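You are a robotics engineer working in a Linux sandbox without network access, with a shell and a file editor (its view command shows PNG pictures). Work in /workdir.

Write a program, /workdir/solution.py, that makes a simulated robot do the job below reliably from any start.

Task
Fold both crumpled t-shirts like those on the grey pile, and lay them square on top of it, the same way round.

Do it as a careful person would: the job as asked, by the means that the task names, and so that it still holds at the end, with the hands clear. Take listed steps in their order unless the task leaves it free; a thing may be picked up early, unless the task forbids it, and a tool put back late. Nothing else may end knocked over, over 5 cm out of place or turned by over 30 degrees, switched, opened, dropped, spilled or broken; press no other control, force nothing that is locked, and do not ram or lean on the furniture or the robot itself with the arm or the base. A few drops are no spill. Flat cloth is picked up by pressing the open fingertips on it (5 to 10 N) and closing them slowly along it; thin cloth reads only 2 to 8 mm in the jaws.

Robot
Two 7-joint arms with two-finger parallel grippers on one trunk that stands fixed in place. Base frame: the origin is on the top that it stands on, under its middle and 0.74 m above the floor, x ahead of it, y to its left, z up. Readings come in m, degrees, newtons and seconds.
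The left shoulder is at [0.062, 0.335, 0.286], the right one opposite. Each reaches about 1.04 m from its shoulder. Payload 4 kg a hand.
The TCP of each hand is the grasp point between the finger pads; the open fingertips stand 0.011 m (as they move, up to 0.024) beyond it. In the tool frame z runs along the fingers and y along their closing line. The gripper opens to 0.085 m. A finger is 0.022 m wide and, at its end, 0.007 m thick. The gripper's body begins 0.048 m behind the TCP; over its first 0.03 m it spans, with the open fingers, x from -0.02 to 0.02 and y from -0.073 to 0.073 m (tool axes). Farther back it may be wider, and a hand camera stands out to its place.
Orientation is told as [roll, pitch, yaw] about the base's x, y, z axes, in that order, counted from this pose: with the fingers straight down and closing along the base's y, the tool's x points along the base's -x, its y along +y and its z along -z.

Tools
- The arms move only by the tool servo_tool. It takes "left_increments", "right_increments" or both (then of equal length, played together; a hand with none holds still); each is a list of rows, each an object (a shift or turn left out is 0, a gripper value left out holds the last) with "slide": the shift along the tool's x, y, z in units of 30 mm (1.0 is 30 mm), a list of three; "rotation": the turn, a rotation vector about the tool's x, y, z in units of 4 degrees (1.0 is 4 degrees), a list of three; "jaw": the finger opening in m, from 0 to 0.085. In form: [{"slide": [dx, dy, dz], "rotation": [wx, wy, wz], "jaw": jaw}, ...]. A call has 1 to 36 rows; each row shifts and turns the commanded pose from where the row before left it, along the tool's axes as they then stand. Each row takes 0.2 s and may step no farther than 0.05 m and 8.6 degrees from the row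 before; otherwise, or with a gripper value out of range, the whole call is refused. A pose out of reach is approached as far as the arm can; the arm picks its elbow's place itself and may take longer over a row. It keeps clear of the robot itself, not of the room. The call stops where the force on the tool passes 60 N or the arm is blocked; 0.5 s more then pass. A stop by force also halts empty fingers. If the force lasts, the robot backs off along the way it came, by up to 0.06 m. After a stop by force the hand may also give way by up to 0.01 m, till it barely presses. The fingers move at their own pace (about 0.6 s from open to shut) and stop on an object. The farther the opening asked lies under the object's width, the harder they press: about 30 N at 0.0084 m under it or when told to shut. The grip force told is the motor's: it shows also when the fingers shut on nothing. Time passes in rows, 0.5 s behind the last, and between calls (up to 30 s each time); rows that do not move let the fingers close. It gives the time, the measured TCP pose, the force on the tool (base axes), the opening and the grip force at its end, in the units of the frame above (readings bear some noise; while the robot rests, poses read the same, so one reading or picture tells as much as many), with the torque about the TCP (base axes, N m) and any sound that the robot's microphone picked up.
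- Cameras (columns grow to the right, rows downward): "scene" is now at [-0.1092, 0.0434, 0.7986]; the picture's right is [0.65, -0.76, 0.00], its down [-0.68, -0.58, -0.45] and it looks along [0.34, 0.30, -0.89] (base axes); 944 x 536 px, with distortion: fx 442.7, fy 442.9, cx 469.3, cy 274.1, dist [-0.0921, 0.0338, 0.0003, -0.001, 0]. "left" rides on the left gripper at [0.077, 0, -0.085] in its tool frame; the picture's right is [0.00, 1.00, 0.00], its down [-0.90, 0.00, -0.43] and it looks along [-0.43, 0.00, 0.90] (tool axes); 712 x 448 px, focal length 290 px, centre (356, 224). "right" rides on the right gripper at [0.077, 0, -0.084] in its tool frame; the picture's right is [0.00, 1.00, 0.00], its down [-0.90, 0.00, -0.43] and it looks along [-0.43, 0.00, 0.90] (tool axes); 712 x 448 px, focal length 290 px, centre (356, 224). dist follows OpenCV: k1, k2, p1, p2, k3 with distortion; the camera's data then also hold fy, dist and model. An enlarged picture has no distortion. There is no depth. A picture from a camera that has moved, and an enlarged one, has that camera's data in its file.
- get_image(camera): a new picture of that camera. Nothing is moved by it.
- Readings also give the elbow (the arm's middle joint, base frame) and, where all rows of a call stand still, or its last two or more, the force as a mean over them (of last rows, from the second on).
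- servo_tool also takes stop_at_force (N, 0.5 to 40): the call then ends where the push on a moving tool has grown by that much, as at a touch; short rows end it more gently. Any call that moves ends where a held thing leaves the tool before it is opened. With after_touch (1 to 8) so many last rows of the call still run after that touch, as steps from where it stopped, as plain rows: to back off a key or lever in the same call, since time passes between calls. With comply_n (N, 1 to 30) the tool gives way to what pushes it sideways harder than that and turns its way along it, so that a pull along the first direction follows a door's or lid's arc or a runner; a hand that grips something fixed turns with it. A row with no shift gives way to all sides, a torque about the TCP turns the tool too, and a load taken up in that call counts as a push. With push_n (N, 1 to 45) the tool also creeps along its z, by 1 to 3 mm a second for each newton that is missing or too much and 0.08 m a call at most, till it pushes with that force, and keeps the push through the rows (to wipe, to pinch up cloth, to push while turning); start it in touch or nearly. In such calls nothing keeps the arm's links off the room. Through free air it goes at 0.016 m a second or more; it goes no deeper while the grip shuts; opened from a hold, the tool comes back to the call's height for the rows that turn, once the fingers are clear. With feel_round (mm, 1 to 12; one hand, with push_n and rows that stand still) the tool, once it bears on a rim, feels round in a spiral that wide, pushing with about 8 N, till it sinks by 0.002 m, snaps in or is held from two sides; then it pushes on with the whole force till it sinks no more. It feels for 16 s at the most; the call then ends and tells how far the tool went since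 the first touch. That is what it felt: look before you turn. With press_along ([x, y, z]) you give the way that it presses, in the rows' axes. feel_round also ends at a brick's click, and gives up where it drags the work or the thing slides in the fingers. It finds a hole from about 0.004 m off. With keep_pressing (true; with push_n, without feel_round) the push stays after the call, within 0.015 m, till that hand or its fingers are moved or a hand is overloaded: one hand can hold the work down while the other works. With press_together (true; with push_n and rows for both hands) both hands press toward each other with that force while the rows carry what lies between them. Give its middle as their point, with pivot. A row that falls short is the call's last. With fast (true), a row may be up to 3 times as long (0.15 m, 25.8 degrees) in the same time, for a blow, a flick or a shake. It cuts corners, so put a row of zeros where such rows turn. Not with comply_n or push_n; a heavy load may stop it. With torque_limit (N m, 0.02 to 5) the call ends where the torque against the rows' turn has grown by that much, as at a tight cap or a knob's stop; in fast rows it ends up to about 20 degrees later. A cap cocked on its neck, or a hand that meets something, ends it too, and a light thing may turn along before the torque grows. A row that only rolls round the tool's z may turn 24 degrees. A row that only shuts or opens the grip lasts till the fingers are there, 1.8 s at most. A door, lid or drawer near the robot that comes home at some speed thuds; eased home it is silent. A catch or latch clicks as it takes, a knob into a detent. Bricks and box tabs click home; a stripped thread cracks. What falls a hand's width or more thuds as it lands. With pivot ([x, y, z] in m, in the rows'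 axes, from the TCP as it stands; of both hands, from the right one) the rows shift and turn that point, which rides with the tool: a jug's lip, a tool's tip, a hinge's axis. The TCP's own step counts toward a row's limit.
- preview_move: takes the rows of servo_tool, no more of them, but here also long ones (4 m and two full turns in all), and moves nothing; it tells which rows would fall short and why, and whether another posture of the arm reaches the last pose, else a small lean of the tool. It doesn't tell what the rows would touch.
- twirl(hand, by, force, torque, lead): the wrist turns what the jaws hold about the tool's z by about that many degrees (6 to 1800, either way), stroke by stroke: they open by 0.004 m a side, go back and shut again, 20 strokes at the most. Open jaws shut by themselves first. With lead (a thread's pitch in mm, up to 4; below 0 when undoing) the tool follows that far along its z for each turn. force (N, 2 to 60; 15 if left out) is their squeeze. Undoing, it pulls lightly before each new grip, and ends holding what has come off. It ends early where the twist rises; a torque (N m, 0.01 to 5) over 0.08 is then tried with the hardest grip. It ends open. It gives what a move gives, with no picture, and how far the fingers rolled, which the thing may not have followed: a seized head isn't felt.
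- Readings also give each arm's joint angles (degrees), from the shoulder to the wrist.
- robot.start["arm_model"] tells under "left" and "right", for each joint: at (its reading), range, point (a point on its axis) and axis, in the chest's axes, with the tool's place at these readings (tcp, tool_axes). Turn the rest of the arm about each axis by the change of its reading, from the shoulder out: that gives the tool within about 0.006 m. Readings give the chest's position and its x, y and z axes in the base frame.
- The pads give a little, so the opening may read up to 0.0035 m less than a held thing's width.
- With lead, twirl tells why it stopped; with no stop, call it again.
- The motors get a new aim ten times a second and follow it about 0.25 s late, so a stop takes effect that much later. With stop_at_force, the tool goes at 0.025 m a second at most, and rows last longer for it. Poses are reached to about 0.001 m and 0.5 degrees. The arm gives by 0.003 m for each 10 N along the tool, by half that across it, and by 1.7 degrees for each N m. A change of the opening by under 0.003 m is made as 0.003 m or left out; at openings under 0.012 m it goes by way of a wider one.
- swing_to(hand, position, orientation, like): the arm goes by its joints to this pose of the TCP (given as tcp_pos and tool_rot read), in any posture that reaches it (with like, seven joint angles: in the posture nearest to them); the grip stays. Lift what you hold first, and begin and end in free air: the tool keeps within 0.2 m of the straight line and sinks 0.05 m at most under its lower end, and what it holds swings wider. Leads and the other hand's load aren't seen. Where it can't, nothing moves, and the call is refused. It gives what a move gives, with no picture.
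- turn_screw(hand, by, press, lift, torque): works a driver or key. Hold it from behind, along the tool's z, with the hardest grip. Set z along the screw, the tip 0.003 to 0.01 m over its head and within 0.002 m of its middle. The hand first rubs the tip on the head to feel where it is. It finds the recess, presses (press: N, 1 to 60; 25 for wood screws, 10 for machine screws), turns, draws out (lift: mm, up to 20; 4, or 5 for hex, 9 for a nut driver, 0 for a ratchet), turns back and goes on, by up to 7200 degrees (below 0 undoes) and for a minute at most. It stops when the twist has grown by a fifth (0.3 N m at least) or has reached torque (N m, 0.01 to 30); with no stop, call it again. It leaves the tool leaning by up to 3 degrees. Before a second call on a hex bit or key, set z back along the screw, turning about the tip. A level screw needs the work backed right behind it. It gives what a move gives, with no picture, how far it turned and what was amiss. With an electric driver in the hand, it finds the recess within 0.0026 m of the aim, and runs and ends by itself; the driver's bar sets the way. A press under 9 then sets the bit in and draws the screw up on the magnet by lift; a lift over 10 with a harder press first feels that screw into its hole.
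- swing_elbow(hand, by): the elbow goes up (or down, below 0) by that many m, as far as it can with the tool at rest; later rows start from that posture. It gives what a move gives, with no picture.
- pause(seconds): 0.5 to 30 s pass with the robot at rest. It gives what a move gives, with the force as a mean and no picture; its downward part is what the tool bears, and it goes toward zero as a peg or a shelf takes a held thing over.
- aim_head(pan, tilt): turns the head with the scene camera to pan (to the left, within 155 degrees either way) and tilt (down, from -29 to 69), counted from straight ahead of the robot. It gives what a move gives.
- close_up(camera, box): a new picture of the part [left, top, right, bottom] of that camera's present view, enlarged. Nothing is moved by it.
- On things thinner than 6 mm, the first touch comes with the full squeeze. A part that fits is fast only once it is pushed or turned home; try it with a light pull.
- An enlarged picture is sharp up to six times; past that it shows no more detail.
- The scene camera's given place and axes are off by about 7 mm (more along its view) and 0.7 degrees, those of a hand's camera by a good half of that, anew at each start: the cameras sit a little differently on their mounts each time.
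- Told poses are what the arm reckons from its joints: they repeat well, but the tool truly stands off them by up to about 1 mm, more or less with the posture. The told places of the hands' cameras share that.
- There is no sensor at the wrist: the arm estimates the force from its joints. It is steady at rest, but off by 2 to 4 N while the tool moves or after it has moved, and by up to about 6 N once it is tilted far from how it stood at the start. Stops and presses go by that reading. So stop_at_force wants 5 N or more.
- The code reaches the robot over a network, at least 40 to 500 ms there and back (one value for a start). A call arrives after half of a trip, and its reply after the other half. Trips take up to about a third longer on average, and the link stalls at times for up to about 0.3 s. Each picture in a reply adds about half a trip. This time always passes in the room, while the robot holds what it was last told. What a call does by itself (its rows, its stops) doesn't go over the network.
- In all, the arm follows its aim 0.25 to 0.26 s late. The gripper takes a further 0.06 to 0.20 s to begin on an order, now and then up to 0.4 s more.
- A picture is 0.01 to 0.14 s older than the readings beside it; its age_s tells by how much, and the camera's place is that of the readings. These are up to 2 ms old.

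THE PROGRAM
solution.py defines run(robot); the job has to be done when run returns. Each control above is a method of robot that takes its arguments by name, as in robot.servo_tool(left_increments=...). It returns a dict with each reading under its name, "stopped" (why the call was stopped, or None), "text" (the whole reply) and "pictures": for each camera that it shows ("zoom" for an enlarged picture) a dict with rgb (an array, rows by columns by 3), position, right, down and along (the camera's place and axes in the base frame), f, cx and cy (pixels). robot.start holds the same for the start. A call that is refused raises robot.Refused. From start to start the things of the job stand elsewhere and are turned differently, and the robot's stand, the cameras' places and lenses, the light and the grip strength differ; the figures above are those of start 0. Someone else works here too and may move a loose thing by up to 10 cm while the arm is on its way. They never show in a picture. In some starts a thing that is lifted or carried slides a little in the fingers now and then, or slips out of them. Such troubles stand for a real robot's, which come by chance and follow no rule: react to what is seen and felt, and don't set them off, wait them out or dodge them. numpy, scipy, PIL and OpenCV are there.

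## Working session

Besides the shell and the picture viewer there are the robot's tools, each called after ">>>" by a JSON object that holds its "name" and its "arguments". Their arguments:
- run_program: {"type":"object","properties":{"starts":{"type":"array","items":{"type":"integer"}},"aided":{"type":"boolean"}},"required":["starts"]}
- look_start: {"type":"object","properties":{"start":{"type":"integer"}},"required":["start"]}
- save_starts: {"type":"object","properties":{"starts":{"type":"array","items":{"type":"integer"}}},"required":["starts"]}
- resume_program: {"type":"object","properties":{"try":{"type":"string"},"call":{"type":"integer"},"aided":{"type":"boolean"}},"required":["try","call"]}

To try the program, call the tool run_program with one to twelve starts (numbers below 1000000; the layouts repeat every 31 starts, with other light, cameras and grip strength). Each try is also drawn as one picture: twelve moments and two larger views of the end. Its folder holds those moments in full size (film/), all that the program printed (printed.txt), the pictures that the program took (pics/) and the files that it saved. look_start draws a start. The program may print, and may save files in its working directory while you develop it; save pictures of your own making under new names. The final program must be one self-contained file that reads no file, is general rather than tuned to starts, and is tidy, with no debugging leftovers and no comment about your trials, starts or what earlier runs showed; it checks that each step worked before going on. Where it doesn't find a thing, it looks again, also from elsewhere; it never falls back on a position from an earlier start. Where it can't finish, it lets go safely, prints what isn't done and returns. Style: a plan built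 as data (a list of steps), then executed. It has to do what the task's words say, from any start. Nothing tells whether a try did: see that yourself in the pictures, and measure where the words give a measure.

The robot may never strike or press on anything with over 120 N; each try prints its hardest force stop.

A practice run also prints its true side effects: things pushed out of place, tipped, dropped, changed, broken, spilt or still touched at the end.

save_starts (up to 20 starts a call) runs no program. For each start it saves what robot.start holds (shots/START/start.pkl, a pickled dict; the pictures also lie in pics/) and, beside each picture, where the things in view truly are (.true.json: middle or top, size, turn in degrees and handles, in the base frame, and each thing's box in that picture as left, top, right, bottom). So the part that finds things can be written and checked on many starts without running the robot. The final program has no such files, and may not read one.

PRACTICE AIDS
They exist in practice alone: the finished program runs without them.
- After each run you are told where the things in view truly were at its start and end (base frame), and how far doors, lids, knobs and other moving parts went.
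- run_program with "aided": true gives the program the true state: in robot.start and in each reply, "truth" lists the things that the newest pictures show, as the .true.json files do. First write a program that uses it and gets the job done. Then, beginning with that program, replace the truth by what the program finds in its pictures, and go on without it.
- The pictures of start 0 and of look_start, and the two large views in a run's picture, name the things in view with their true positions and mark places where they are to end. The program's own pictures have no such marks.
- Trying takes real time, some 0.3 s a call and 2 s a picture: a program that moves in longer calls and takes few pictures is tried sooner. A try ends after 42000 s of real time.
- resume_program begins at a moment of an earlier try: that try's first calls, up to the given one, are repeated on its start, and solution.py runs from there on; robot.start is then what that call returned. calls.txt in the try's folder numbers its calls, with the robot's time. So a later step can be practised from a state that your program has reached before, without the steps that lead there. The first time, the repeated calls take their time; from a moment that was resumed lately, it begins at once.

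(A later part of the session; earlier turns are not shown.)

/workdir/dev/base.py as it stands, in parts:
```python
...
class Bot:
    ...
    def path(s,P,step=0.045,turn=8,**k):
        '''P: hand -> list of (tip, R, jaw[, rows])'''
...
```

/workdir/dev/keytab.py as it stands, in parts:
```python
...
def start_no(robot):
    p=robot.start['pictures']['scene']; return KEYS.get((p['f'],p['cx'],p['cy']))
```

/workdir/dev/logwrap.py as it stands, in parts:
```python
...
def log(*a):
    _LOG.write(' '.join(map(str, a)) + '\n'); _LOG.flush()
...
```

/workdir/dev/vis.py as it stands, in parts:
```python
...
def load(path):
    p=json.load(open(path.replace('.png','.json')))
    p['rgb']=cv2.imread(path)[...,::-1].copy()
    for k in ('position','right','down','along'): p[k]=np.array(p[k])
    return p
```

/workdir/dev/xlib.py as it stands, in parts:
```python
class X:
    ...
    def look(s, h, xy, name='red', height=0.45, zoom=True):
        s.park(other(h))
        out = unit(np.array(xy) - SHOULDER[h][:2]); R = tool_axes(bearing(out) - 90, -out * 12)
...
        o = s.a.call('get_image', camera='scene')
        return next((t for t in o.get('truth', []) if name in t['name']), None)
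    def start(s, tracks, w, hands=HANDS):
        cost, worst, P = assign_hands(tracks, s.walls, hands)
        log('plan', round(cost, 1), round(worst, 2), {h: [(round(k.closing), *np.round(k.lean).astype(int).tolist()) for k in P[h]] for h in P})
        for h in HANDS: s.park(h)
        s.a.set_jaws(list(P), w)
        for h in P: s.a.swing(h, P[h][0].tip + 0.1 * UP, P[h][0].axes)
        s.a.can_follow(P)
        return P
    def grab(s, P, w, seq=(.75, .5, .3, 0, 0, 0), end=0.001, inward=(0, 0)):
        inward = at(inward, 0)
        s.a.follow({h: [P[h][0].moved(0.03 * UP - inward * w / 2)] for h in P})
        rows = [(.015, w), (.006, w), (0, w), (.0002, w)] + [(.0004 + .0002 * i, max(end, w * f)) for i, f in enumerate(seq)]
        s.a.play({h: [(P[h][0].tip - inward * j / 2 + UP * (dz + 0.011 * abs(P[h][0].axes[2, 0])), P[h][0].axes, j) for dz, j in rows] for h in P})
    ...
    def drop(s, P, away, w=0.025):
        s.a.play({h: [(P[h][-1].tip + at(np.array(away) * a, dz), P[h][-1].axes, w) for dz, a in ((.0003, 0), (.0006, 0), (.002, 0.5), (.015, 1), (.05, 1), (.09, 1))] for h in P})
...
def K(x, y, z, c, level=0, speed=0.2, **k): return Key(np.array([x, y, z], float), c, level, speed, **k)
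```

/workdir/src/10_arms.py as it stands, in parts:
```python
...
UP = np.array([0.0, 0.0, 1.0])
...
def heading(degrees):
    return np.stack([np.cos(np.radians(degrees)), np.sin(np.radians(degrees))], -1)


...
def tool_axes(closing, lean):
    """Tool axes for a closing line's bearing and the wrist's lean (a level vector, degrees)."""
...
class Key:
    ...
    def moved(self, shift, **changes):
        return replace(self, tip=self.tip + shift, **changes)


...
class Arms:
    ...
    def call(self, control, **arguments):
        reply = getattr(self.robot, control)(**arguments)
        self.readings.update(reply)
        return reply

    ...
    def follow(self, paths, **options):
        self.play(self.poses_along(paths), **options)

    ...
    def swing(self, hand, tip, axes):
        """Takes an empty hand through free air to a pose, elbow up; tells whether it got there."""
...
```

```bash
cd /workdir; cat src/10_arms.py
```

```text
import itertools
from dataclasses import dataclass, field, replace

import cv2
import numpy as np
from scipy import ndimage, optimize
from scipy.spatial.transform import Rotation

HANDS = ("left", "right")
UP = np.array([0.0, 0.0, 1.0])


class Setback(Exception):
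    """A step did not work out; the things have to be looked at again."""


def other(hand):
    return HANDS[1 - HANDS.index(hand)]


def norm(v):
    return np.linalg.norm(v, axis=-1)


def unit(v):
    return np.asarray(v, float) / (norm(v)[..., None] + 1e-12)


def heading(degrees):
    return np.stack([np.cos(np.radians(degrees)), np.sin(np.radians(degrees))], -1)


def bearing(v):
    v = np.asarray(v)
    return np.degrees(np.arctan2(v[..., 1], v[..., 0]))


def wrap(degrees, period=360.0):
    return (degrees + period / 2) % period - period / 2


def left_of(v):
    return np.stack([-v[..., 1], v[..., 0]], -1)


def at(xy, z):
    return np.array([xy[0], xy[1], z])


def excess(x):
    return np.maximum(x, 0.0)


# ------------------------------------------------------------------ arm geometry

FINGERS_DOWN = np.diag([-1.0, 1.0, -1.0])
SHOULDER = {"left": np.array([0.06, 0.33, 0.286]), "right": np.array([0.06, -0.33, 0.286])}
UPPER_ARM, FOREARM, WRIST_TO_TIP = 0.421, 0.314, 0.333
TCP_TO_TIP = 0.0235  # with the fingers nearly shut

# Balls that wrap the hand (tool axes, from the fingertips), the arm and the head's post.
HAND_BALLS = np.array([[0, 0, -0.012, 0.025], [0, 0, -0.055, 0.045], [0, 0, -0.095, 0.062],
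                       [0.077, 0, -0.11, 0.035], [0, 0, -0.145, 0.05], [0, 0, -0.195, 0.075],
                       [0, 0, -0.265, 0.05], [0, 0, -0.333, 0.055]])
ARM_RADII = np.r_[HAND_BALLS[:, 3], 0.05, 0.05, 0.055, 0.075, 0.055, 0.05, 0.05, 0.07, 0.05, 0.05]
POST_BALLS = np.array([[0, 0, 0.03, 0.048], [0.03, 0, 0.1, 0.045], [-0.03, 0, 0.1, 0.05]]
                      + [[0.005 - 0.2 * z, 0, z, 0.035] for z in np.arange(0.17, 0.8, 0.07)]
                      + [[-0.12, 0, 0.82, 0.08]])


def tool_axes(closing, lean):
    """Tool axes for a closing line's bearing and the wrist's lean (a level vector, degrees)."""
    lean = np.asarray(lean, float)
    line = heading(np.broadcast_to(closing, lean.shape[:-1]))
    upright = np.zeros(lean.shape[:-1] + (3, 3))
    upright[..., :2, 0], upright[..., :2, 1], upright[..., 2, 2] = left_of(line), line, -1
    turn = np.concatenate([left_of(lean), np.zeros_like(lean[..., :1])], -1).reshape(-1, 3)
    return Rotation.from_rotvec(turn, degrees=True).as_matrix().reshape(upright.shape) @ upright


def posture(hand, tip, axes):
    """Elbow-up joint angles, the wrist's distance from the shoulder and the arm's balls."""
    shoulder = SHOULDER[hand]
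    wrist = tip - WRIST_TO_TIP * axes[..., 2]
    span = wrist - shoulder
    reach, out = norm(span), unit(span * [1, 1, 0])
    bend = np.arccos(np.clip((reach ** 2 - UPPER_ARM ** 2 - FOREARM ** 2)
                             / (2 * UPPER_ARM * FOREARM), -0.99, 0.99))
    pitch = (np.arctan2(norm(span[..., :2]), span[..., 2])
             - np.arctan2(FOREARM * np.sin(bend), UPPER_ARM + FOREARM * np.cos(bend)))

    def pitched(angle):
        return out * np.sin(angle)[..., None] + UP * np.cos(angle)[..., None]

    elbow = shoulder + UPPER_ARM * pitched(pitch)
    forearm = np.stack([pitched(pitch + bend + np.pi / 2), np.cross(UP, out), pitched(pitch + bend)], -2)
    m = forearm @ (axes * [-1, -1, 1])
    twist = np.arctan2(m[..., 1, 2], m[..., 0, 2])
    roll = np.arctan2(m[..., 1, 0] - m[..., 0, 1], m[..., 0, 0] + m[..., 1, 1]) - twist
    sign = 1 if hand == "left" else -1
    joints = np.degrees(np.stack([-sign * np.arctan2(out[..., 1], out[..., 0]), pitch, 0 * pitch, bend,
                                  sign * twist, np.arccos(np.clip(m[..., 2, 2], -1, 1)), sign * roll], -1))
    links = ([wrist + (elbow - wrist) * t for t in (0.25, 0.5, 0.75, 1)]
             + [elbow + (shoulder - elbow) * t for t in (0.25, 0.5, 0.75, 1)]
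             + [0 * elbow + at(shoulder, z) for z in (0.16, 0.05)])
    balls = np.concatenate([tip[..., None, :] + HAND_BALLS[:, :3] @ np.swapaxes(axes, -1, -2),
                            np.stack(links, -2)], -2)
    return wrap(joints), reach, balls


def gaps(balls, radii, others, other_radii):
    """For each ball, its clearance from the nearest of the others."""
    square = ((balls ** 2).sum(-1)[..., :, None] + (others ** 2).sum(-1)[..., None, :]
              - 2 * balls @ np.swapaxes(others, -1, -2))
    return (np.sqrt(excess(square)) - other_radii).min(-1) - radii


def strain(hand, tip, axes, walls):
    """How near a pose comes to the arm's limits (0 at ease, 1 at the limit), with its posture."""
    joints, reach, balls = posture(hand, tip, axes)
    stands = np.array([[*SHOULDER[h][:2], z, 0.05] for h in HANDS for z in (0.04, 0.12, 0.2, 0.28)])
    fixed = np.vstack([POST_BALLS, stands])
    limits = np.stack([(reach - 0.69) / 0.038, (0.285 - reach) / 0.03, (np.abs(joints[..., 0]) - 150) / 20,
                       (14 - joints[..., 1]) / 12, (np.abs(joints[..., 4]) - 60) / 60,
                       (joints[..., 5] - 100) / 13], -1)
    parts = [limits, (0.03 - gaps(balls[..., :13, :], ARM_RADII[:13], fixed[:, :3], fixed[:, 3])) / 0.03]
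    parts += [(0.05 - (offset - balls[..., :13, :2] @ outward - ARM_RADII[:13])) / 0.04
              for outward, offset in walls]
    return excess(np.concatenate(parts, -1)), joints, balls


@dataclass
class Key:
    """A place that the fingertips pass on their way."""
    tip: np.ndarray
    closing: float             # bearing of the line along which the fingers close
    level: float = 0.0         # how much it matters that both fingertips are at one height
    speed: float = 0.2         # of the move that leads here
    lean: np.ndarray = field(default_factory=lambda: np.zeros(2))
    firm: float = 0.0          # how much it matters that the lean stays as given

    @property
    def axes(self):
        return tool_axes(self.closing, self.lean)

    def moved(self, shift, **changes):
        return replace(self, tip=self.tip + shift, **changes)


def with_midpoints(values, axis=0):
    values = np.moveaxis(np.asarray(values, float), axis, 0)
    dense = np.repeat(values, 2, 0)
    return np.moveaxis((dense[:-1] + dense[1:]) / 2, 0, axis)


def fit_leans(paths, walls, rounds=12):
    """Leans the hands along their paths so that the arms reach and stay apart.

    Gives the cost, the worst strain and the leaned paths.
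    """
    hands = list(paths)
    tips, closing, wanted, level, firm = (
        np.array([[getattr(key, name) for key in paths[h]] for h in hands], float)
        for name in ("tip", "closing", "lean", "level", "firm"))
    steps = norm(np.diff(tips, axis=1))[..., None]

    def residuals(leans):
        dense = with_midpoints(leans, 2)
        strains, arms, rolls = [], [], []
        for i, hand in enumerate(hands):
            axes = tool_axes(with_midpoints(closing[i]), dense[:, i])
            near, joints, balls = strain(hand, with_midpoints(tips[i]) + 0 * axes[..., 0], axes, walls)
            strains += [near, excess(norm(dense[:, i]) - 50)[..., None] / 20]
            arms.append(balls)
            rolls.append(np.abs(np.unwrap(joints[0, :, 6], period=360)).max())
        if len(hands) == 2:
            strains.append(excess(0.04 - gaps(arms[0], ARM_RADII, arms[1], ARM_RADII)) / 0.04)
        strains = np.concatenate(strains, -1)
        parts = [strains, (leans - wanted) * (1 / 50 + firm[..., None] / 3),
                 (leans * heading(closing)).sum(-1) * level / 5, np.diff(leans, axis=2) / (3 + 200 * steps)]
        return np.hstack([p.reshape(len(leans), -1) for p in parts]), strains[0].max(), np.array(rolls)

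    out = tips[..., :2] - np.array([SHOULDER[h][:2] for h in hands])[:, None]
    leans = wanted + unit(out) * np.clip((0.45 - norm(out)) * 100, -30, 30)[..., None] * (firm == 0)[..., None]
    probes = np.vstack([np.zeros(leans.size), 0.2 * np.eye(leans.size)]).reshape((-1,) + leans.shape)
    for _ in range(rounds):
        r = residuals(leans + probes)[0]
        step = -np.linalg.lstsq((r[1:] - r[0]).T / 0.2, r[0], rcond=None)[0].reshape(leans.shape)
        tries = np.array([leans + np.clip(step, -20, 20) * s for s in (0, 0.1, 0.4, 1)])
        costs = (residuals(tries)[0] ** 2).sum(1)
        leans = tries[costs.argmin()]
        if costs.min() > 0.98 * costs[0]:
            break
    r, worst, rolls = residuals(leans[None])
    rolled = excess(rolls - 125) / 35
    fitted = {h: [replace(key, lean=lean) for key, lean in zip(paths[h], leans[i])] for i, h in enumerate(hands)}
    return (r ** 2).sum() + (2 * rolled ** 2 + rolls / 1000).sum(), max(worst, rolled.max()), fitted


def assign_hands(tracks, walls, hands=HANDS):
    """The best way to share one or two tracks of keys among the hands, each either way round."""
    options = []
    for order in itertools.permutations(hands, len(tracks)):
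        for flips in itertools.product((0, 180), repeat=len(tracks)):
            paths = {h: [replace(key, closing=key.closing + flip) for key in track]
                     for h, track, flip in zip(order, tracks, flips)}
            options.append(fit_leans(paths, walls))
    return min(options, key=lambda option: option[0] + 100 * excess(option[1] - 1))


# ------------------------------------------------------------------ moving

ROW_SECONDS, ROW_DEGREES, ROWS_PER_CALL = 0.2, 8.0, 36


class Arms:
    """Moves the hands and keeps their commanded poses and the latest readings."""

    def __init__(self, robot):
        self.robot = robot
        self.readings = dict(robot.start)
        self.aim = {hand: self.measured(hand) for hand in HANDS}

    def call(self, control, **arguments):
        reply = getattr(self.robot, control)(**arguments)
        self.readings.update(reply)
        return reply

    def measured(self, hand):
        axes = Rotation.from_euler("xyz", self.readings[hand + "_tool_rot"], degrees=True).as_matrix()
        axes = axes @ FINGERS_DOWN
        return self.readings[hand + "_tcp_pos"] + TCP_TO_TIP * axes[:, 2], axes

    def tip(self, hand):
        return self.aim[hand][0]

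    def opening(self, hand):
        return self.readings[hand + "_width"]

    def force(self, hand):
        return np.array(self.readings[hand + "_contact_force"])

    @staticmethod
    def rows(start, poses):
        """Rows of increments that lead from a pose through poses (fingertip, axes, opening or None)."""
        (tip, axes), rows = start, []
        for next_tip, next_axes, jaw in poses:
            shift = next_tip - tip - TCP_TO_TIP * (next_axes[:, 2] - axes[:, 2])
            turn = Rotation.from_matrix(axes.T @ next_axes).as_rotvec(degrees=True)
            rows.append({"slide": (axes.T @ shift / 0.03).tolist(), "rotation": (turn / 4).tolist()})
            if jaw is not None:
                rows[-1]["jaw"] = float(jaw)
            tip, axes = next_tip, next_axes
        return rows

    def play(self, poses, **options):
        """Plays one pose a row for each hand given; raises Setback where the arms fall short."""
        for first in range(0, len(next(iter(poses.values()))), ROWS_PER_CALL):
            part = {h: p[first:first + ROWS_PER_CALL] for h, p in poses.items()}
            reply = self.call("servo_tool", **options,
                              **{h + "_increments": self.rows(self.aim[h], p) for h, p in part.items()})
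            if reply["stopped"] or "out of reach" in reply["text"]:
                self.aim.update({h: self.measured(h) for h in part})
                raise Setback(reply["stopped"] or "a pose was out of reach")
            self.aim.update({h: p[-1][:2] for h, p in part.items()})

    def poses_along(self, paths):
        """Cuts the hands' paths of keys into poses a row apart."""
        poses = {hand: [(*self.aim[hand], None)] for hand in paths}
        for keys in zip(*paths.values()):
            legs, count = {}, 1
            for hand, key in zip(paths, keys):
                tip, axes, _ = poses[hand][-1]
                turn = Rotation.from_matrix(axes.T @ key.axes).as_rotvec()
                legs[hand] = tip, axes, key.tip - tip, turn
                length = norm(key.tip - tip) + TCP_TO_TIP * norm(turn)
                count = max(count, length / (key.speed * ROW_SECONDS), np.degrees(norm(turn)) / ROW_DEGREES)
            for hand, (tip, axes, shift, turn) in legs.items():
                poses[hand] += [(tip + shift * t, axes @ Rotation.from_rotvec(turn * t).as_matrix(), None)
                                for t in np.linspace(0, 1, int(np.ceil(count)) + 1)[1:]]
        return {hand: p[1:] for hand, p in poses.items()}

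    def follow(self, paths, **options):
        self.play(self.poses_along(paths), **options)

    def can_follow(self, paths):
        rows = {h + "_increments": self.rows(self.aim[h], [(k.tip, k.axes, None) for k in keys])
                for h, keys in paths.items()}
        return "fall short" not in self.call("preview_move", **rows)["text"]

    def swing(self, hand, tip, axes):
        """Takes an empty hand through free air to a pose, elbow up; tells whether it got there."""
        orientation = Rotation.from_matrix(axes @ FINGERS_DOWN).as_euler("xyz", degrees=True)
        try:
            reply = self.call("swing_to", hand=hand, position=(tip - TCP_TO_TIP * axes[:, 2]).tolist(),
                              orientation=orientation.tolist(), like=posture(hand, tip, axes)[0].tolist())
        except self.robot.Refused:
            return False
        arrived = not reply["stopped"] and norm(self.measured(hand)[0] - tip) < 0.004
        self.aim[hand] = (tip, axes) if arrived else self.measured(hand)
        return arrived

    def set_jaws(self, hands, opening):
        self.play({h: [(*self.aim[h], opening)] for h in hands})
```

```bash
cd /workdir; for f in dev/xlib.py dev/logwrap.py dev/mk.sh dev/last.sh dev/show.py dev/vis.py dev/e6.py dev/e7.py dev/e8.py dev/e9.py; do echo "#### $f"; cat $f; done
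```

```text
#### dev/xlib.py

class X:
    def __init__(s, robot):
        if 'left_tcp_pos' not in robot.start: robot.start.update(robot.pause(seconds=0.5))
        s.a = Arms(robot); s.walls = []
    def park(s, h):
        az = 10 if h == 'left' else -10
        s.a.swing(h, at(SHOULDER[h][:2] + 0.42 * heading(az), 0.3), tool_axes(az - 90, np.zeros(2)))
    def look(s, h, xy, name='red', height=0.45, zoom=True):
        s.park(other(h))
        out = unit(np.array(xy) - SHOULDER[h][:2]); R = tool_axes(bearing(out) - 90, -out * 12)
        s.a.set_jaws([h], 0.085); s.a.swing(h, at(xy - 0.03 * out, height) - R @ [0.077, 0, -0.108], R)
        o = s.a.call('close_up', camera=h, box=[100, 0, 612, 322]) if zoom else s.a.call('get_image', camera=h)
        o = s.a.call('get_image', camera='scene')
        return next((t for t in o.get('truth', []) if name in t['name']), None)
    def start(s, tracks, w, hands=HANDS):
        cost, worst, P = assign_hands(tracks, s.walls, hands)
        log('plan', round(cost, 1), round(worst, 2), {h: [(round(k.closing), *np.round(k.lean).astype(int).tolist()) for k in P[h]] for h in P})
        for h in HANDS: s.park(h)
        s.a.set_jaws(list(P), w)
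        for h in P: s.a.swing(h, P[h][0].tip + 0.1 * UP, P[h][0].axes)
        s.a.can_follow(P)
        return P
    def grab(s, P, w, seq=(.75, .5, .3, 0, 0, 0), end=0.001, inward=(0, 0)):
        inward = at(inward, 0)
        s.a.follow({h: [P[h][0].moved(0.03 * UP - inward * w / 2)] for h in P})
        rows = [(.015, w), (.006, w), (0, w), (.0002, w)] + [(.0004 + .0002 * i, max(end, w * f)) for i, f in enumerate(seq)]
        s.a.play({h: [(P[h][0].tip - inward * j / 2 + UP * (dz + 0.011 * abs(P[h][0].axes[2, 0])), P[h][0].axes, j) for dz, j in rows] for h in P})
    def arc(s, p, q, c, h=None, z1=0.012):
        p, q = np.array(p), np.array(q); L = norm(q - p); h = 0.33 * L if h is None else h
        return [Key(at(p + (q - p) * t, z), c, lv, 0.12) for t, z, lv in ((0, 0.001, 1), (0.15, 0.65 * h, 0), (0.5, h, 0), (0.85, 0.65 * h + z1 / 2, 0), (1, z1, 0.3))]
    def drop(s, P, away, w=0.025):
        s.a.play({h: [(P[h][-1].tip + at(np.array(away) * a, dz), P[h][-1].axes, w) for dz, a in ((.0003, 0), (.0006, 0), (.002, 0.5), (.015, 1), (.05, 1), (.09, 1))] for h in P})
    def do(s, tracks, w=0.035, away=(0, 0), hands=HANDS, **k):
        P = s.start(tracks, w, hands); s.grab(P, w, **k); s.a.follow({h: P[h][1:4] for h in P}); s.a.call('get_image', camera='scene'); s.a.follow({h: P[h][4:] for h in P}); s.drop(P, away)
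def K(x, y, z, c, level=0, speed=0.2, **k): return Key(np.array([x, y, z], float), c, level, speed, **k)
#### dev/logwrap.py


# ---- development logging
import time as _time, builtins as _b, pickle as _pickle, traceback as _tb
_LOG = open('log.txt', 'w')
np.set_printoptions(precision=3, suppress=True, linewidth=200)
def log(*a):
    _LOG.write(' '.join(map(str, a)) + '\n'); _LOG.flush()
_call0 = Arms.call
_N = [0]
_T0 = _time.time()
def _call(self, control, **k):
    t = _time.time()
    try:
        o = _call0(self, control, **k)
    except self.robot.Refused as e:
        log('   REFUSED', control, e, {a: np.round(b, 2) for a, b in k.items() if a in ('position', 'like')}); raise
    _N[0] += 1
    hs = [h for h in HANDS if h + '_increments' in k or k.get('hand') == h] if control != 'preview_move' else []
    log(f"[{_N[0]}] {control[:7]} r{_time.time()-t:.0f}/{_time.time()-_T0:.0f} t{o.get('clock')} {o.get('stopped') or ''}",
        *[f"{h[0]}{len(k.get(h+'_increments', []))}: {self.measured(h)[0]} F{np.round(o[h+'_contact_force']).astype(int)} w{o[h+'_width']} q{np.round(o[h+'_joint angles']).astype(int)}" for h in hs])
    for a, b in o.items():
        if 'reach,' in a or 'fall short' in a or 'sound' in a: log('    !!', a, b)
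    if control in ('get_image', 'close_up'):
        for t_ in o.get('truth', []):
            if 'own_corners' in t_: log('      T', t_['name'][:4], t_['own_corners'], t_['neck'], t_['lies_open'], t_['top_z'])
    return o
Arms.call = _call
#### dev/mk.sh
#!/bin/bash
# experiment build
cd /workdir; cat src/10_arms.py dev/logwrap.py dev/xlib.py dev/keytab.py dev/$1.py > solution.py; date
#### dev/last.sh
#!/bin/bash
# last.sh cols width pattern n
cd /workdir; date; d=$(ls -d runs/* | tail -1); echo $d; tail -1 $d/calls.txt; grep -vE 'T teal|swing_t r[0-9]/|close_u|get_ima|preview|servo_t r[0-3]/' $d/log.txt | uniq | sed -E 's/ q\[[^]]*\]//g' | cut -c1-200; cat $d/printed.txt | tail -8
python3 dev/show.py $1 $2 $(ls $d/pics/*png | grep -E "$3" | tail -$4)
#### dev/show.py
import sys,glob,cv2,numpy as np
# usage: show.py cols width glob...
cols,W=int(sys.argv[1]),int(sys.argv[2]); H=int(W*0.6)
fs=[f for g in sys.argv[3:] for f in sorted(glob.glob(g)) if '/000_' not in f]
ims=[]
for f in fs:
    im=cv2.imread(f); s=min(W/im.shape[1],H/im.shape[0]); im=cv2.resize(im,None,fx=s,fy=s,interpolation=cv2.INTER_AREA)[:H,:W]
    im=np.clip(im*min(2,215/np.percentile(im,90)),0,255).astype(np.uint8)
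    o=np.zeros((H,W,3),np.uint8); o[:im.shape[0],:im.shape[1]]=im
    cv2.putText(o,f.split('/')[1].split('start')[-1]+' '+f.split('/')[-1][:-4],(3,14),0,0.45,(255,0,0),1); ims.append(o)
while len(ims)%cols: ims.append(ims[0]*0)
cv2.imwrite('dev/a.png',np.vstack([np.hstack(ims[i:i+cols]) for i in range(0,len(ims),cols)]))
#### dev/vis.py
import pickle,json,numpy as np,cv2
def project(p,P):
    P=np.asarray(P,float)
    d=P-np.asarray(p['position'])
    z=d@np.asarray(p['along']); zz=np.maximum(z,1e-3)
    x=d@np.asarray(p['right'])/zz; y=d@np.asarray(p['down'])/zz
    if 'dist' in p and p['dist'] is not None:
        k1,k2,p1,p2,k3=p['dist']; r2=x*x+y*y
        k=1+k1*r2+k2*r2**2+k3*r2**3
        x,y=x*k+2*p1*x*y+p2*(r2+2*x*x),y*k+p1*(r2+2*y*y)+2*p2*x*y
    u=x*p['f']+p['cx']; v=y*p.get('fy',p['f'])+p['cy']
    u=np.where(z>0.01,u,-1e4)
    return np.stack([u,v],-1)
def top(p,x0,x1,y0,y1,res,z=0):
    xs=np.arange(x1,x0,-res); ys=np.arange(y1,y0,-res)
    X,Y=np.meshgrid(xs,ys,indexing='ij')
    uv=project(p,np.stack([X,Y,X*0+z],-1)).astype(np.float32)
    return cv2.remap(np.ascontiguousarray(p['rgb'][...,::-1]),uv[...,0],uv[...,1],cv2.INTER_LINEAR)
def load(path):
    p=json.load(open(path.replace('.png','.json')))
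    p['rgb']=cv2.imread(path)[...,::-1].copy()
    for k in ('position','right','down','along'): p[k]=np.array(p[k])
    return p
#### dev/e6.py
def run(robot):
    x=X(robot)
    tr=[[K(0.497,y,0.001,0,1),K(0.44,y+.025,0.25,0),K(0.51,y+.025,0.43,0),K(0.22,y+.025,0.13,0),K(0.12,y+.025,0.03,0,speed=.12),K(0.10,y+.025,0.01,0,.5,speed=.08)] for y in(0.112,-0.163)]
    x.do(tr,away=(-0.015,0))
    x.look('right',(0.32,0))
#### dev/e7.py
def run(robot):
    x=X(robot)
    o=np.array([0.095,0.002]); u=unit(np.array([0.467,-0.017])-o); v=left_of(u)
    for sg,sl in((-1,(0.275,0.19)),(1,(0.255,0.19))):
        tr=[x.arc(o+u*a+sg*v*b,o+u*a+sg*v*(0.192-b),bearing(v)) for a,b in((0.025,0.138),sl)]
        x.do(tr,w=0.03,away=-sg*v*0.01,inward=-sg*v)
        x.look('right',(0.3,0))
#### dev/e8.py
def run(robot):
    A='truth' in robot.start
    x=X(robot); log(_time.ctime())
    o=np.array([0.095,0.002]); u=unit(np.array([0.467,-0.017])-o); v=left_of(u); c=bearing(u)
    if A:
        tr=[x.arc(o+u*0.022+v*b,o+u*0.335+v*b,c,z1=0.03) for b in(-0.065,0.065)]
        x.do(tr,w=0.04,away=u*0.01,inward=u)
        x.look('right',(0.35,0))
        p=o+u*0.335
        tr=[[K(*p,0.003,c,1),K(p[0]-.04,p[1],0.12,c,speed=.12),K(p[0]-.14,p[1],0.24,c,speed=.12),K(0.36,0.1,0.36,c),K(0.45,0.33,0.36,c),K(0.43,0.675,0.36,c),K(0.44,0.675,0.24,c,speed=.1),K(0.33,0.675,0.16,c,speed=.1),K(0.26,0.675,0.055,c,1,speed=.1)]]
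        x.do(tr,w=0.07,hands=['left'])
    else:
        tr=[]
        for b in(-0.07,0.07):
            p=o+u*0.355+v*b; y=p[1]
            tr.append([K(*p,0.001,c,1),K(0.42,y,0.15,c),K(0.3,y,0.33,c),K(0.26,y,0.4,c),K(0.26,y,0.35,c,speed=.05),K(0.45,y,0.19,c,speed=.12),K(0.33,y,0.15,c,speed=.12),K(0.25,y,0.025,c,1,speed=.12)])
        x.do(tr,w=0.04,away=-u*0.01,inward=-u)
        x.look('right',(0.35,0))
        p=np.array([0.27,-0.015])
        tr=[[K(*p,0.003,c,1),K(p[0]+.04,p[1],0.12,c,speed=.12),K(p[0]+.14,p[1],0.24,c,speed=.12),K(0.42,0.1,0.36,c),K(0.45,0.33,0.36,c),K(0.43,0.675,0.36,c),K(0.44,0.675,0.24,c,speed=.1),K(0.33,0.675,0.16,c,speed=.1),K(0.26,0.675,0.055,c,1,speed=.1)]]
        x.do(tr,w=0.07,hands=['left'])
    x.look('left',(0.33,0.675),height=0.35); log(_time.ctime())
#### dev/e9.py
def run(robot):
    x=X(robot)
    o=np.array([0.095,0.002]); u=unit(np.array([0.467,-0.017])-o); v=left_of(u); c=bearing(u)
    tr=[]
    for b in(-0.072,0.072):
        p=o+u*0.345+v*b; y=p[1]
        tr.append([K(*p,-0.002,c,1),K(0.42,y,0.15,c),K(0.3,y,0.33,c),K(0.27,y,0.39,c),K(0.27,y,0.345,c,speed=.05),K(0.45,y,0.18,c,speed=.12),K(0.33,y,0.14,c,speed=.12),K(0.25,y,0.025,c,1,speed=.12)])
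    x.do(tr,w=0.04,away=-u*0.01,inward=-u,end=0)
    x.look('right',(0.35,0))
```

```bash
cd /workdir; ls runs/012_start54/pics runs/012_start54; cat runs/012_start54/calls.txt | tail -45; python3 dev/show.py 3 520 $(ls runs/012_start54/pics/*png | tail -9)
```

```text
runs/012_start54:
calls.txt
film
film.png
log.txt
pics
printed.txt
solution.py

runs/012_start54/pics:
104_scene.json
104_scene.png
111_zoom.json
111_zoom.png
112_scene.json
112_scene.png
123_scene.json
123_scene.png
131_zoom.json
131_zoom.png
132_scene.json
132_scene.png
55 158.3 s swing_to
56 161.1 s swing_to
57 161.3 s preview_move
58 163.2 s servo_tool
59 166.7 s servo_tool
60 169.3 s servo_tool
61 169.5 s get_image
62 171.7 s servo_tool
63 175.4 s swing_to
64 176.8 s servo_tool
65 180.9 s swing_to
66 182.1 s swing_to
67 185.7 s swing_to
68 186.9 s servo_tool
69 195.9 s swing_to
70 204.3 s swing_to
71 204.5 s preview_move
72 206.1 s servo_tool
73 209.2 s servo_tool
74 212.9 s servo_tool
75 213.1 s get_image
76 214.4 s servo_tool
77 216.7 s servo_tool
78 223.4 s swing_to
79 224.8 s servo_tool
80 231.2 s swing_to
81 231.4 s close_up
82 231.6 s get_image
83 232.6 s swing_to
84 235.6 s swing_to
85 236.9 s servo_tool
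86 244.3 s swing_to
87 244.4 s preview_move
88 245.5 s servo_tool
89 254.8 s servo_tool
90 259.2 s servo_tool
91 259.3 s get_image
92 267.3 s servo_tool
93 268.1 s servo_tool
94 270.9 s servo_tool
95 271.7 s swing_to
96 273.2 s servo_tool
97 275.0 s swing_to
98 275.2 s close_up
99 275.4 s get_image
```

View /workdir/dev/a.png

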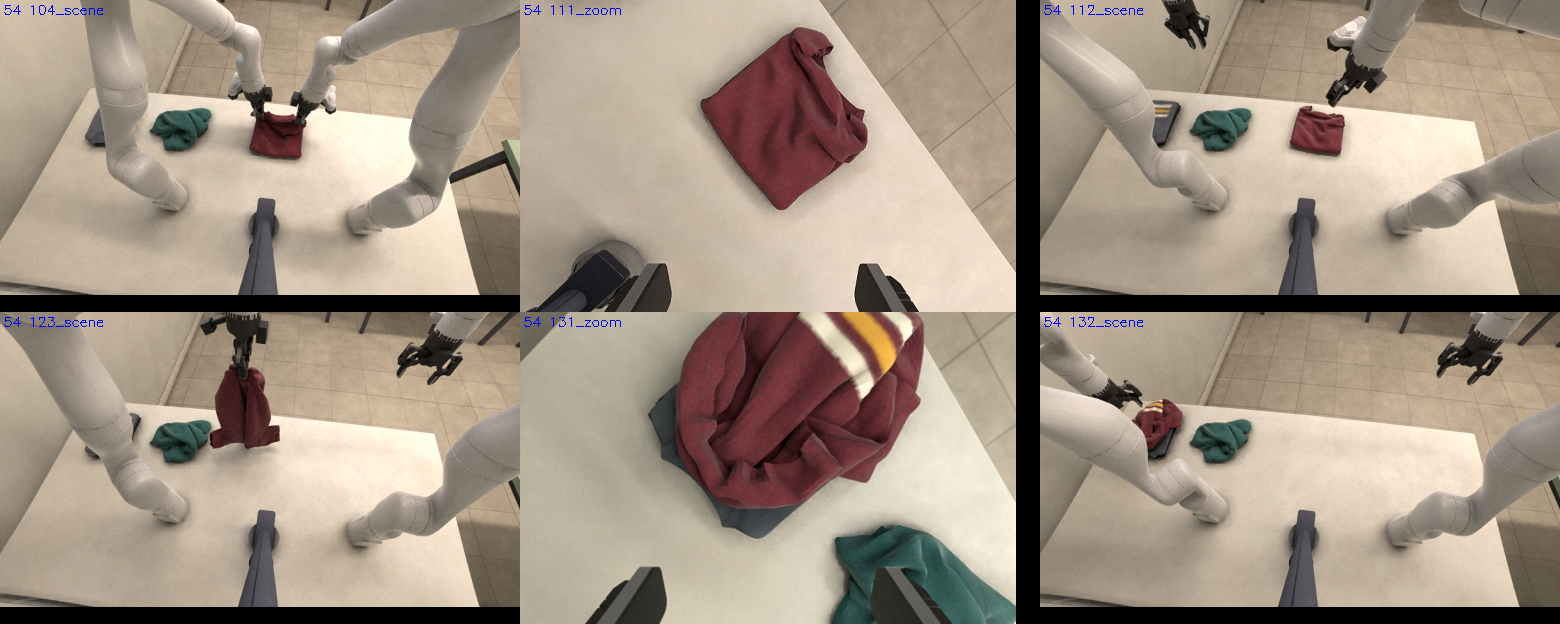

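View /workdir/start0/pics/000_scene.png

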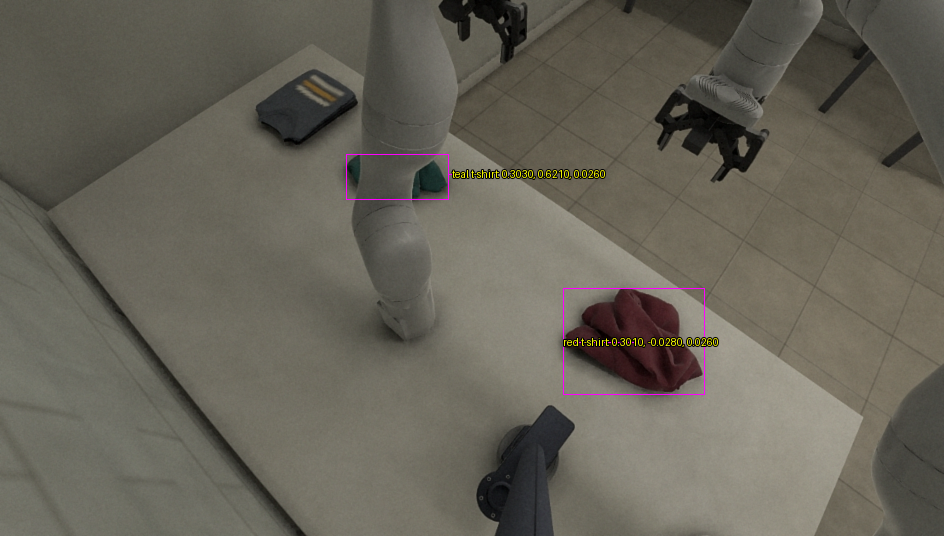

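```bash
cd /workdir; cat > dev/topv.py <<'E'
import sys,cv2,numpy as np
sys.path.insert(0,'dev'); from vis import *
# topv.py x0 x1 y0 y1 z res cols files...
x0,x1,y0,y1,z,res=map(float,sys.argv[1:7]); cols=int(sys.argv[7]); ims=[]
for f in sys.argv[8:]:
    im=top(load(f),x0,x1,y0,y1,res,z); im=np.clip(im*min(2,215/np.percentile(im,90)),0,255).astype(np.uint8)
    for x in np.arange(np.ceil(x0*20)/20,x1,0.05):
        for y in np.arange(np.ceil(y0*20)/20,y1,0.05):
            cv2.circle(im,(int((y1-y)/res),int((x1-x)/res)),1,(255,255,0),-1)
        cv2.putText(im,'%.2f'%x,(0,int((x1-x)/res)+4),0,0.35,(255,0,0),1)
    for y in np.arange(np.ceil(y0*20)/20,y1,0.05): cv2.putText(im,'%.2f'%y,(int((y1-y)/res)-12,im.shape[0]-3),0,0.35,(255,0,0),1)
    cv2.putText(im,f.split('/')[1]+' '+f.split('/')[-1][:-4],(40,12),0,0.4,(255,0,0),1); ims.append(im)
while len(ims)%cols: ims.append(ims[0]*0)
cv2.imwrite('dev/a.png',np.vstack([np.hstack(ims[i:i+cols]) for i in range(0,len(ims),cols)]))
E
python3 dev/topv.py 0.15 0.55 -0.2 0.2 0.01 0.0008 1 runs/012_start54/pics/111_zoom.png; sed -E 's/ q\[[^]]*\]//g' runs/012_start54/log.txt | cut -c1-220 | head -40
```

```text
Sun Jan  3 07:07:41 2027
plan 6.6 0.95 {'right': [(177, 2, -3), (177, 4, -6), (177, 2, -9), (177, 0, -9), (177, 0, -9)], 'left': [(-3, 3, 4), (-3, 10, 9), (-3, 6, 10), (-3, 3, 10), (-3, 1, 10)]}
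[1] swing_t r1/222 t182.1  l0: [0.474 0.403 0.3  ] F[ 0 -2 -2] w0.0255
[2] swing_t r3/225 t185.7  r0: [ 0.474 -0.403  0.3  ] F[ 2  2 -1] w0.0853
[3] servo_t r1/226 t186.9  l1: [0.474 0.403 0.3  ] F[ 0 -2 -2] w0.0405 r1: [ 0.474 -0.403  0.3  ] F[1 2 0] w0.04
[4] swing_t r7/233 t195.9  r0: [ 0.114 -0.064  0.101] F[0 1 1] w0.04
[5] swing_t r8/242 t204.3  l0: [0.121 0.066 0.101] F[ 1 -2 -1] w0.0405
[6] preview r0/242 tNone 
[7] servo_t r4/246 t206.1  l4: [0.1   0.067 0.031] F[ 2 -2 -2] w0.0405 r4: [ 0.094 -0.063  0.03 ] F[0 1 0] w0.04
[8] servo_t r48/294 t209.2  l10: [0.119 0.066 0.006] F[0 0 7] w0.0085 r10: [ 0.112 -0.063  0.008] F[-4  0 19] w0.0053
[9] servo_t r62/356 t212.9  l14: [0.387 0.053 0.082] F[ 1 -1 -1] w0.0085 r14: [ 0.379 -0.078  0.082] F[0 2 0] w0.004
[10] get_ima r3/359 tNone 
      T red  [[0.391, 0.029, 0.117], [0.383, -0.062, 0.095], [0.362, -0.037, 0.018], [0.334, -0.013, 0.008]] [0.46, -0.019, 0.002] 0.27 0.117
      T teal [[0.366, 0.37, 0.001], [0.335, 0.429, 0.001], [0.315, 0.467, 0.005], [0.411, 0.301, 0.001]] [0.354, 0.493, 0.001] 0.24 0.073
[11] servo_t r23/382 t214.4  l3: [0.433 0.05  0.03 ] F[ 0 -1  0] w0.0085 r3: [ 0.427 -0.08   0.03 ] F[0 2 0] w0.004
[12] servo_t r26/409 t216.7  l6: [0.443 0.049 0.121] F[ 1  0 -1] w0.0253 r6: [ 0.436 -0.081  0.121] F[1 2 0] w0.0253
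[13] swing_t r7/416 t223.4  l0: [0.474 0.403 0.301] F[ 2 -2 -1] w0.0253
[14] servo_t r1/417 t224.8  r1: [ 0.436 -0.081  0.119] F[0 1 0] w0.0853
[15] swing_t r6/423 t231.2  r0: [ 0.295 -0.063  0.328] F[ 1  2 -1] w0.0853
[16] close_u r1/423 tNone 
      T red  [[0.493, 0.021, 0.01], [0.458, -0.066, 0.009], [0.374, -0.035, 0.017], [0.344, -0.014, 0.008]] [0.467, -0.023, 0.002] 0.27 0.049
      T teal [[0.366, 0.37, 0.001], [0.335, 0.429, 0.001], [0.315, 0.467, 0.005], [0.411, 0.301, 0.001]] [0.354, 0.493, 0.001] 0.24 0.073
[17] get_ima r1/424 tNone 
      T red  [[0.493, 0.021, 0.01], [0.458, -0.066, 0.009], [0.374, -0.035, 0.017], [0.344, -0.014, 0.008]] [0.467, -0.023, 0.002] 0.27 0.049
      T teal [[0.366, 0.37, 0.001], [0.335, 0.429, 0.001], [0.315, 0.467, 0.005], [0.411, 0.301, 0.001]] [0.354, 0.493, 0.001] 0.24 0.073
plan 0.7 0.48 {'left': [(-3, 0, 0), (-3, 1, -1), (-3, 3, -1), (-3, 6, -2), (-3, 7, -2), (-3, 1, 0), (-3, 1, 0), (-3, 0, 0), (-3, 0, 0)]}
[18] swing_t r1/425 t232.6  l0: [0.474 0.403 0.301] F[ 3 -2 -1] w0.0253
[19] swing_t r2/428 t235.6  r0: [ 0.474 -0.403  0.299] F[-1  2  0] w0.0853
[20] servo_t r1/429 t236.9  l1: [0.474 0.403 0.301] F[ 2 -2 -1] w0.0707
[21] swing_t r6/435 t244.3  l0: [ 0.43  -0.015  0.104] F[ 1 -1 -1] w0.0707
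[22] preview r1/435 tNone 
[23] servo_t r3/438 t245.5  l2: [ 0.43  -0.015  0.034] F[0 0 0] w0.0707
[24] servo_t r112/550 t254.8  l10: [ 0.43  -0.015  0.006] F[ 2 -1  1] w0.0053
[25] servo_t r59/608 t259.2  l18: [0.36  0.101 0.361] F[ 0  0 -1] w0.0053
[26] get_ima r3/612 tNone 
      T red  [[0.401, 0.111, 0.281], [0.398, 0.089, 0.267], [0.363, -0.008, 0.049], [0.294, 0.216, 0.08]] [0.42, 0.082, 0.039] 0.13 0.389
      T teal [[0.366, 0.37, 0.001], [0.335, 0.429, 0.001], [0.315, 0.467, 0.005], [0.411, 0.301, 0.001]] [0.354, 0.493, 0.001] 0.24 0.073
[27] servo_t r118/730 t267.3  l36: [0.269 0.676 0.071] F[ 0 -2 -1] w0.0053
[28] servo_t r15/744 t268.1  l1: [0.26  0.676 0.056] F[ 1  0 -1] w0.0053
[29] servo_t r27/772 t270.9  l6: [0.26  0.676 0.146] F[ 1 -1  0] w0.0253
```

View /workdir/dev/a.png

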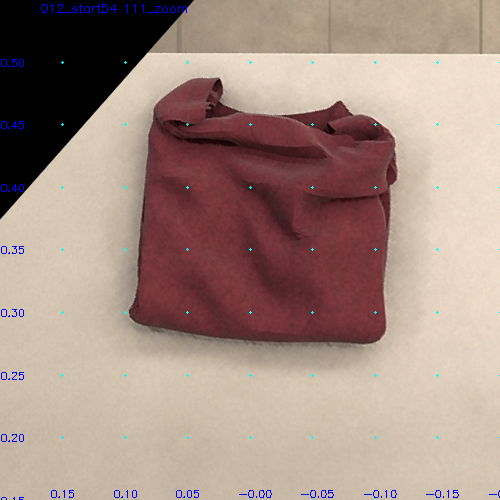

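```bash
cd /workdir; cat > dev/e10.py <<'E'
def run(robot):
    x=X(robot); a=x.a; u=heading(-3); c=-3
    p=np.array([0.279,-0.007])+u*0.022
    tr=[[K(*p,-0.001,c,1),K(0.33,-0.007,0.11,c,speed=.15),K(0.42,-0.007,0.2,c,speed=.15),K(0.42,0.1,0.3,c),K(0.45,0.33,0.3,c),K(0.3,0.675,0.3,0),K(0.222,0.675,0.24,0),
         K(0.222,0.675,0.205,0,speed=.06),K(0.30,0.675,0.15,0,speed=.1),K(0.37,0.675,0.10,0,speed=.1,lean=np.array([25.,0]),firm=.3),K(0.415,0.675,0.062,0,speed=.1,lean=np.array([45.,0]),firm=.3)]]
    P=x.start(tr,0.04,['left'])
    a.swing('right',np.array([0.62,-0.1,0.25]),tool_axes(-140,np.array([25.,-35])))
    x.grab(P,0.04,inward=u,end=0)
    a.follow({'left':P['left'][1:2]}); a.call('get_image',camera='right')
    a.follow({'left':P['left'][2:4]}); a.call('get_image',camera='right'); a.call('close_up',camera='scene',box=[200,0,700,290])
    a.follow({'left':P['left'][4:]}); a.call('close_up',camera='scene',box=[0,80,400,310])
    x.drop(P,(0.015,0))
    x.look('left',(0.33,0.675),height=0.35)
E
dev/mk.sh e10
```

```text
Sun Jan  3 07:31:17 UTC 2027
```

>>> {"name": "resume_program", "arguments": {"try": "012_start54", "call": 82, "aided": true}}

```text
start 54: the program ran to its end; ended at 279 s after 21 calls; force stops 0; side effects: none; picture: runs/015_start54/film.png
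truly, at the start (base frame, m): red t-shirt middle [0.291, -0.217, 0.026], its own corners (two of the hem, then the upper outer ends) [[0.273, -0.212, 0.001], [0.313, -0.265, 0.001], [0.34, -0.299, 0.005], [0.216, -0.152, 0.001]], the middle of its top edge [0.305, -0.331, 0.001], 24% lying open; teal t-shirt middle [0.348, 0.378, 0.026], its own corners (two of the hem, then the upper outer ends) [[0.366, 0.37, 0.001], [0.335, 0.429, 0.001], [0.315, 0.467, 0.005], [0.411, 0.301, 0.001]], the middle of its top edge [0.354, 0.493, 0.001], 24% lying open
truly, at the end (base frame, m): red t-shirt middle [0.312, 0.672, 0.068], its own corners (two of the hem, then the upper outer ends) [[0.319, 0.757, 0.043], [0.337, 0.641, 0.043], [0.2, 0.599, 0.026], [0.346, 0.661, 0.068]], the middle of its top edge [0.262, 0.64, 0.043], 22% lying open; teal t-shirt middle [0.348, 0.378, 0.026], its own corners (two of the hem, then the upper outer ends) [[0.366, 0.37, 0.001], [0.335, 0.429, 0.001], [0.315, 0.467, 0.005], [0.411, 0.301, 0.001]], the middle of its top edge [0.354, 0.493, 0.001], 24% lying open; folded grey t-shirt middle [0.329, 0.675, 0.031], turned 91.0 degrees; folded grey t-shirt middle [0.329, 0.684, 0.01], turned 89.0 degrees
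```

```bash
cd /workdir; dev/last.sh 3 520 'zoom|right' 6
```

```text
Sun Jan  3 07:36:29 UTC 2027
runs/015_start54
103 279.2 s get_image
plan 2.3 0.46 {'left': [(-3, 0, 0), (-3, 0, 0), (-3, 1, 0), (-3, 2, 0), (-3, 5, 1), (0, 11, 1), (0, 12, 0), (0, 13, 0), (0, 19, 0), (0, 28, 0), (0, 41, 0)]}
[8] servo_t r23/165 t252.6  l10: [ 0.301 -0.01   0.005] F[-2  0 11] w0.0053
[9] servo_t r15/180 t254.2  l4: [ 0.33  -0.007  0.111] F[ 1 -1 -1] w0.0047
      T red  [[0.483, 0.024, 0.008], [0.445, -0.064, 0.008], [0.377, -0.034, 0.033], [0.358, -0.015, 0.059]] [0.459, -0.021, 0.002] 0.2 0.119
[11] servo_t r23/205 t257.6  l9: [0.42  0.1   0.299] F[ 1 -2 -3] w0.0047
      T red  [[0.449, 0.161, 0.054], [0.452, 0.034, 0.052], [0.4, 0.023, 0.097], [0.439, 0.096, 0.236]] [0.466, 0.099, 0.112] 0.13 0.307
      T red  [[0.437, 0.169, 0.054], [0.448, 0.037, 0.051], [0.396, 0.025, 0.097], [0.438, 0.097, 0.235]] [0.461, 0.101, 0.111] 0.13 0.307
[14] servo_t r57/267 t265.9  l36: [0.415 0.675 0.061] F[ 0 -2  0] w0.0045
      T red  [[0.319, 0.757, 0.043], [0.337, 0.641, 0.043], [0.2, 0.6, 0.03], [0.348, 0.661, 0.067]] [0.262, 0.64, 0.043] 0.22 0.108
[16] servo_t r12/280 t268.4  l6: [0.431 0.674 0.152] F[ 1 -1  0] w0.0245
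      T red  [[0.319, 0.757, 0.043], [0.337, 0.641, 0.043], [0.2, 0.599, 0.026], [0.346, 0.661, 0.068]] [0.262, 0.64, 0.043] 0.22 0.108
```

View /workdir/dev/a.png

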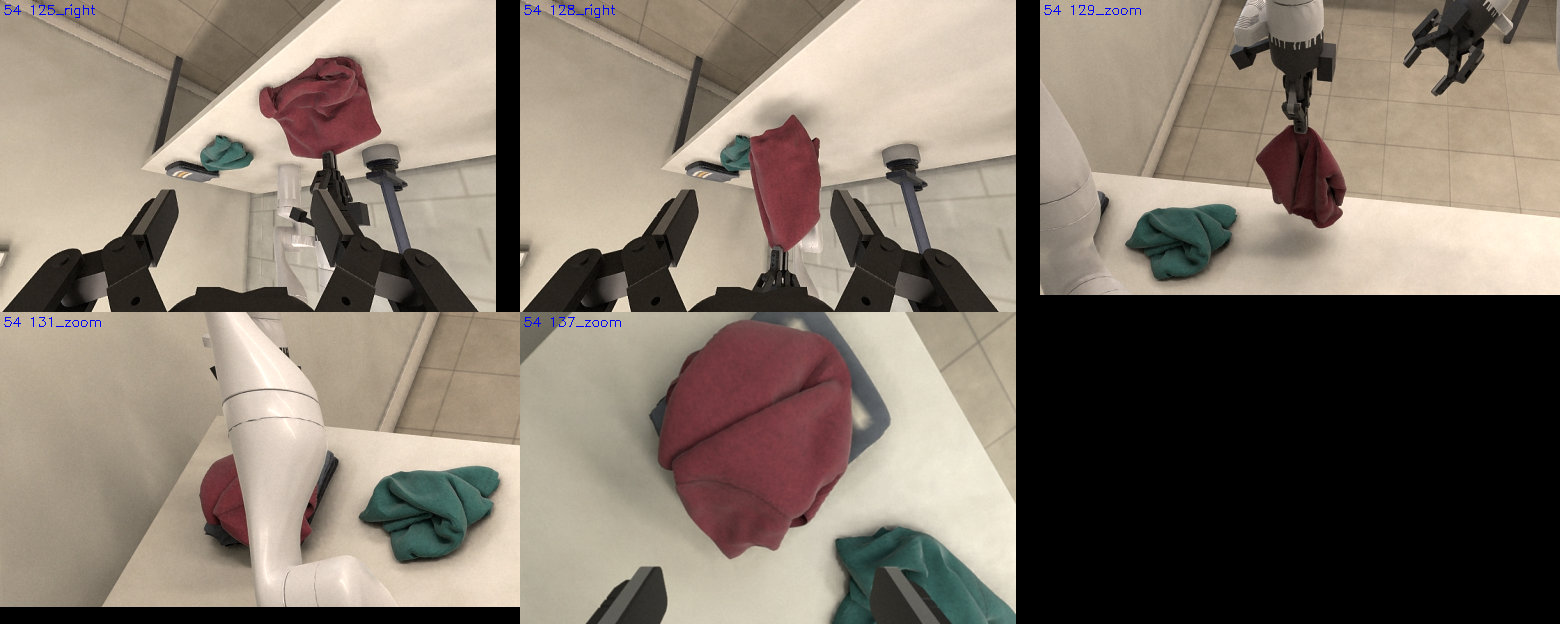

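```bash
cd /workdir; cat > dev/e11.py <<'E'
def run(robot):
    x=X(robot); a=x.a
    n=start_no(robot)
    z={23:0.03,54:0.006}[n]
    P=x.start([[K(0.33,0.56,z,0,1),K(0.33,0.61,z,0,1,speed=.02)]],0.03,['left'])
    a.follow({'left':P['left'][:1]})
    try: a.follow({'left':P['left'][1:]},stop_at_force=15)
    except Setback as e: log(e)
    a.call('get_image',camera='left')
    a.follow({'left':[P['left'][0],P['left'][0].moved(0.1*UP),K(0.33,0.675,0.1,P['left'][0].closing),K(0.33,0.675,0.06,P['left'][0].closing)]})
    try: a.follow({'left':[K(0.33,0.675,0.02,P['left'][0].closing,speed=.01)]},stop_at_force=8)
    except Setback as e: log(e)
    a.follow({'left':[K(0.33,0.675,0.15,P['left'][0].closing)]})
    x.look('left',(0.33,0.675),height=0.35)
E
dev/mk.sh e11; cat shots/23/pics/*scene*.true.json | head -c 2500
```

```text
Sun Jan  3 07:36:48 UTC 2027
{"time_s": 0.0, "things": [{"name": "red t-shirt", "centre": [0.291, -0.217, 0.026], "corners": [[0.181, -0.138, 0.008], [0.271, -0.33, 0.008], [0.406, -0.238, 0.005], [0.343, -0.131, 0.031]], "top_z": 0.073, "own_corners": [[0.273, -0.212, 0.001], [0.313, -0.265, 0.001], [0.34, -0.299, 0.005], [0.216, -0.152, 0.001]], "lies_open": 0.24, "neck": [0.305, -0.331, 0.001], "box": [543, 246, 664, 358]}, {"name": "teal t-shirt", "centre": [0.348, 0.378, 0.026], "corners": [[0.239, 0.419, 0.005], [0.282, 0.302, 0.031], [0.443, 0.281, 0.008], [0.388, 0.485, 0.008]], "top_z": 0.073, "own_corners": [[0.366, 0.37, 0.001], [0.335, 0.429, 0.001], [0.315, 0.467, 0.005], [0.411, 0.301, 0.001]], "lies_open": 0.24, "neck": [0.354, 0.493, 0.001], "box": [213, 220, 345, 318]}]}
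```

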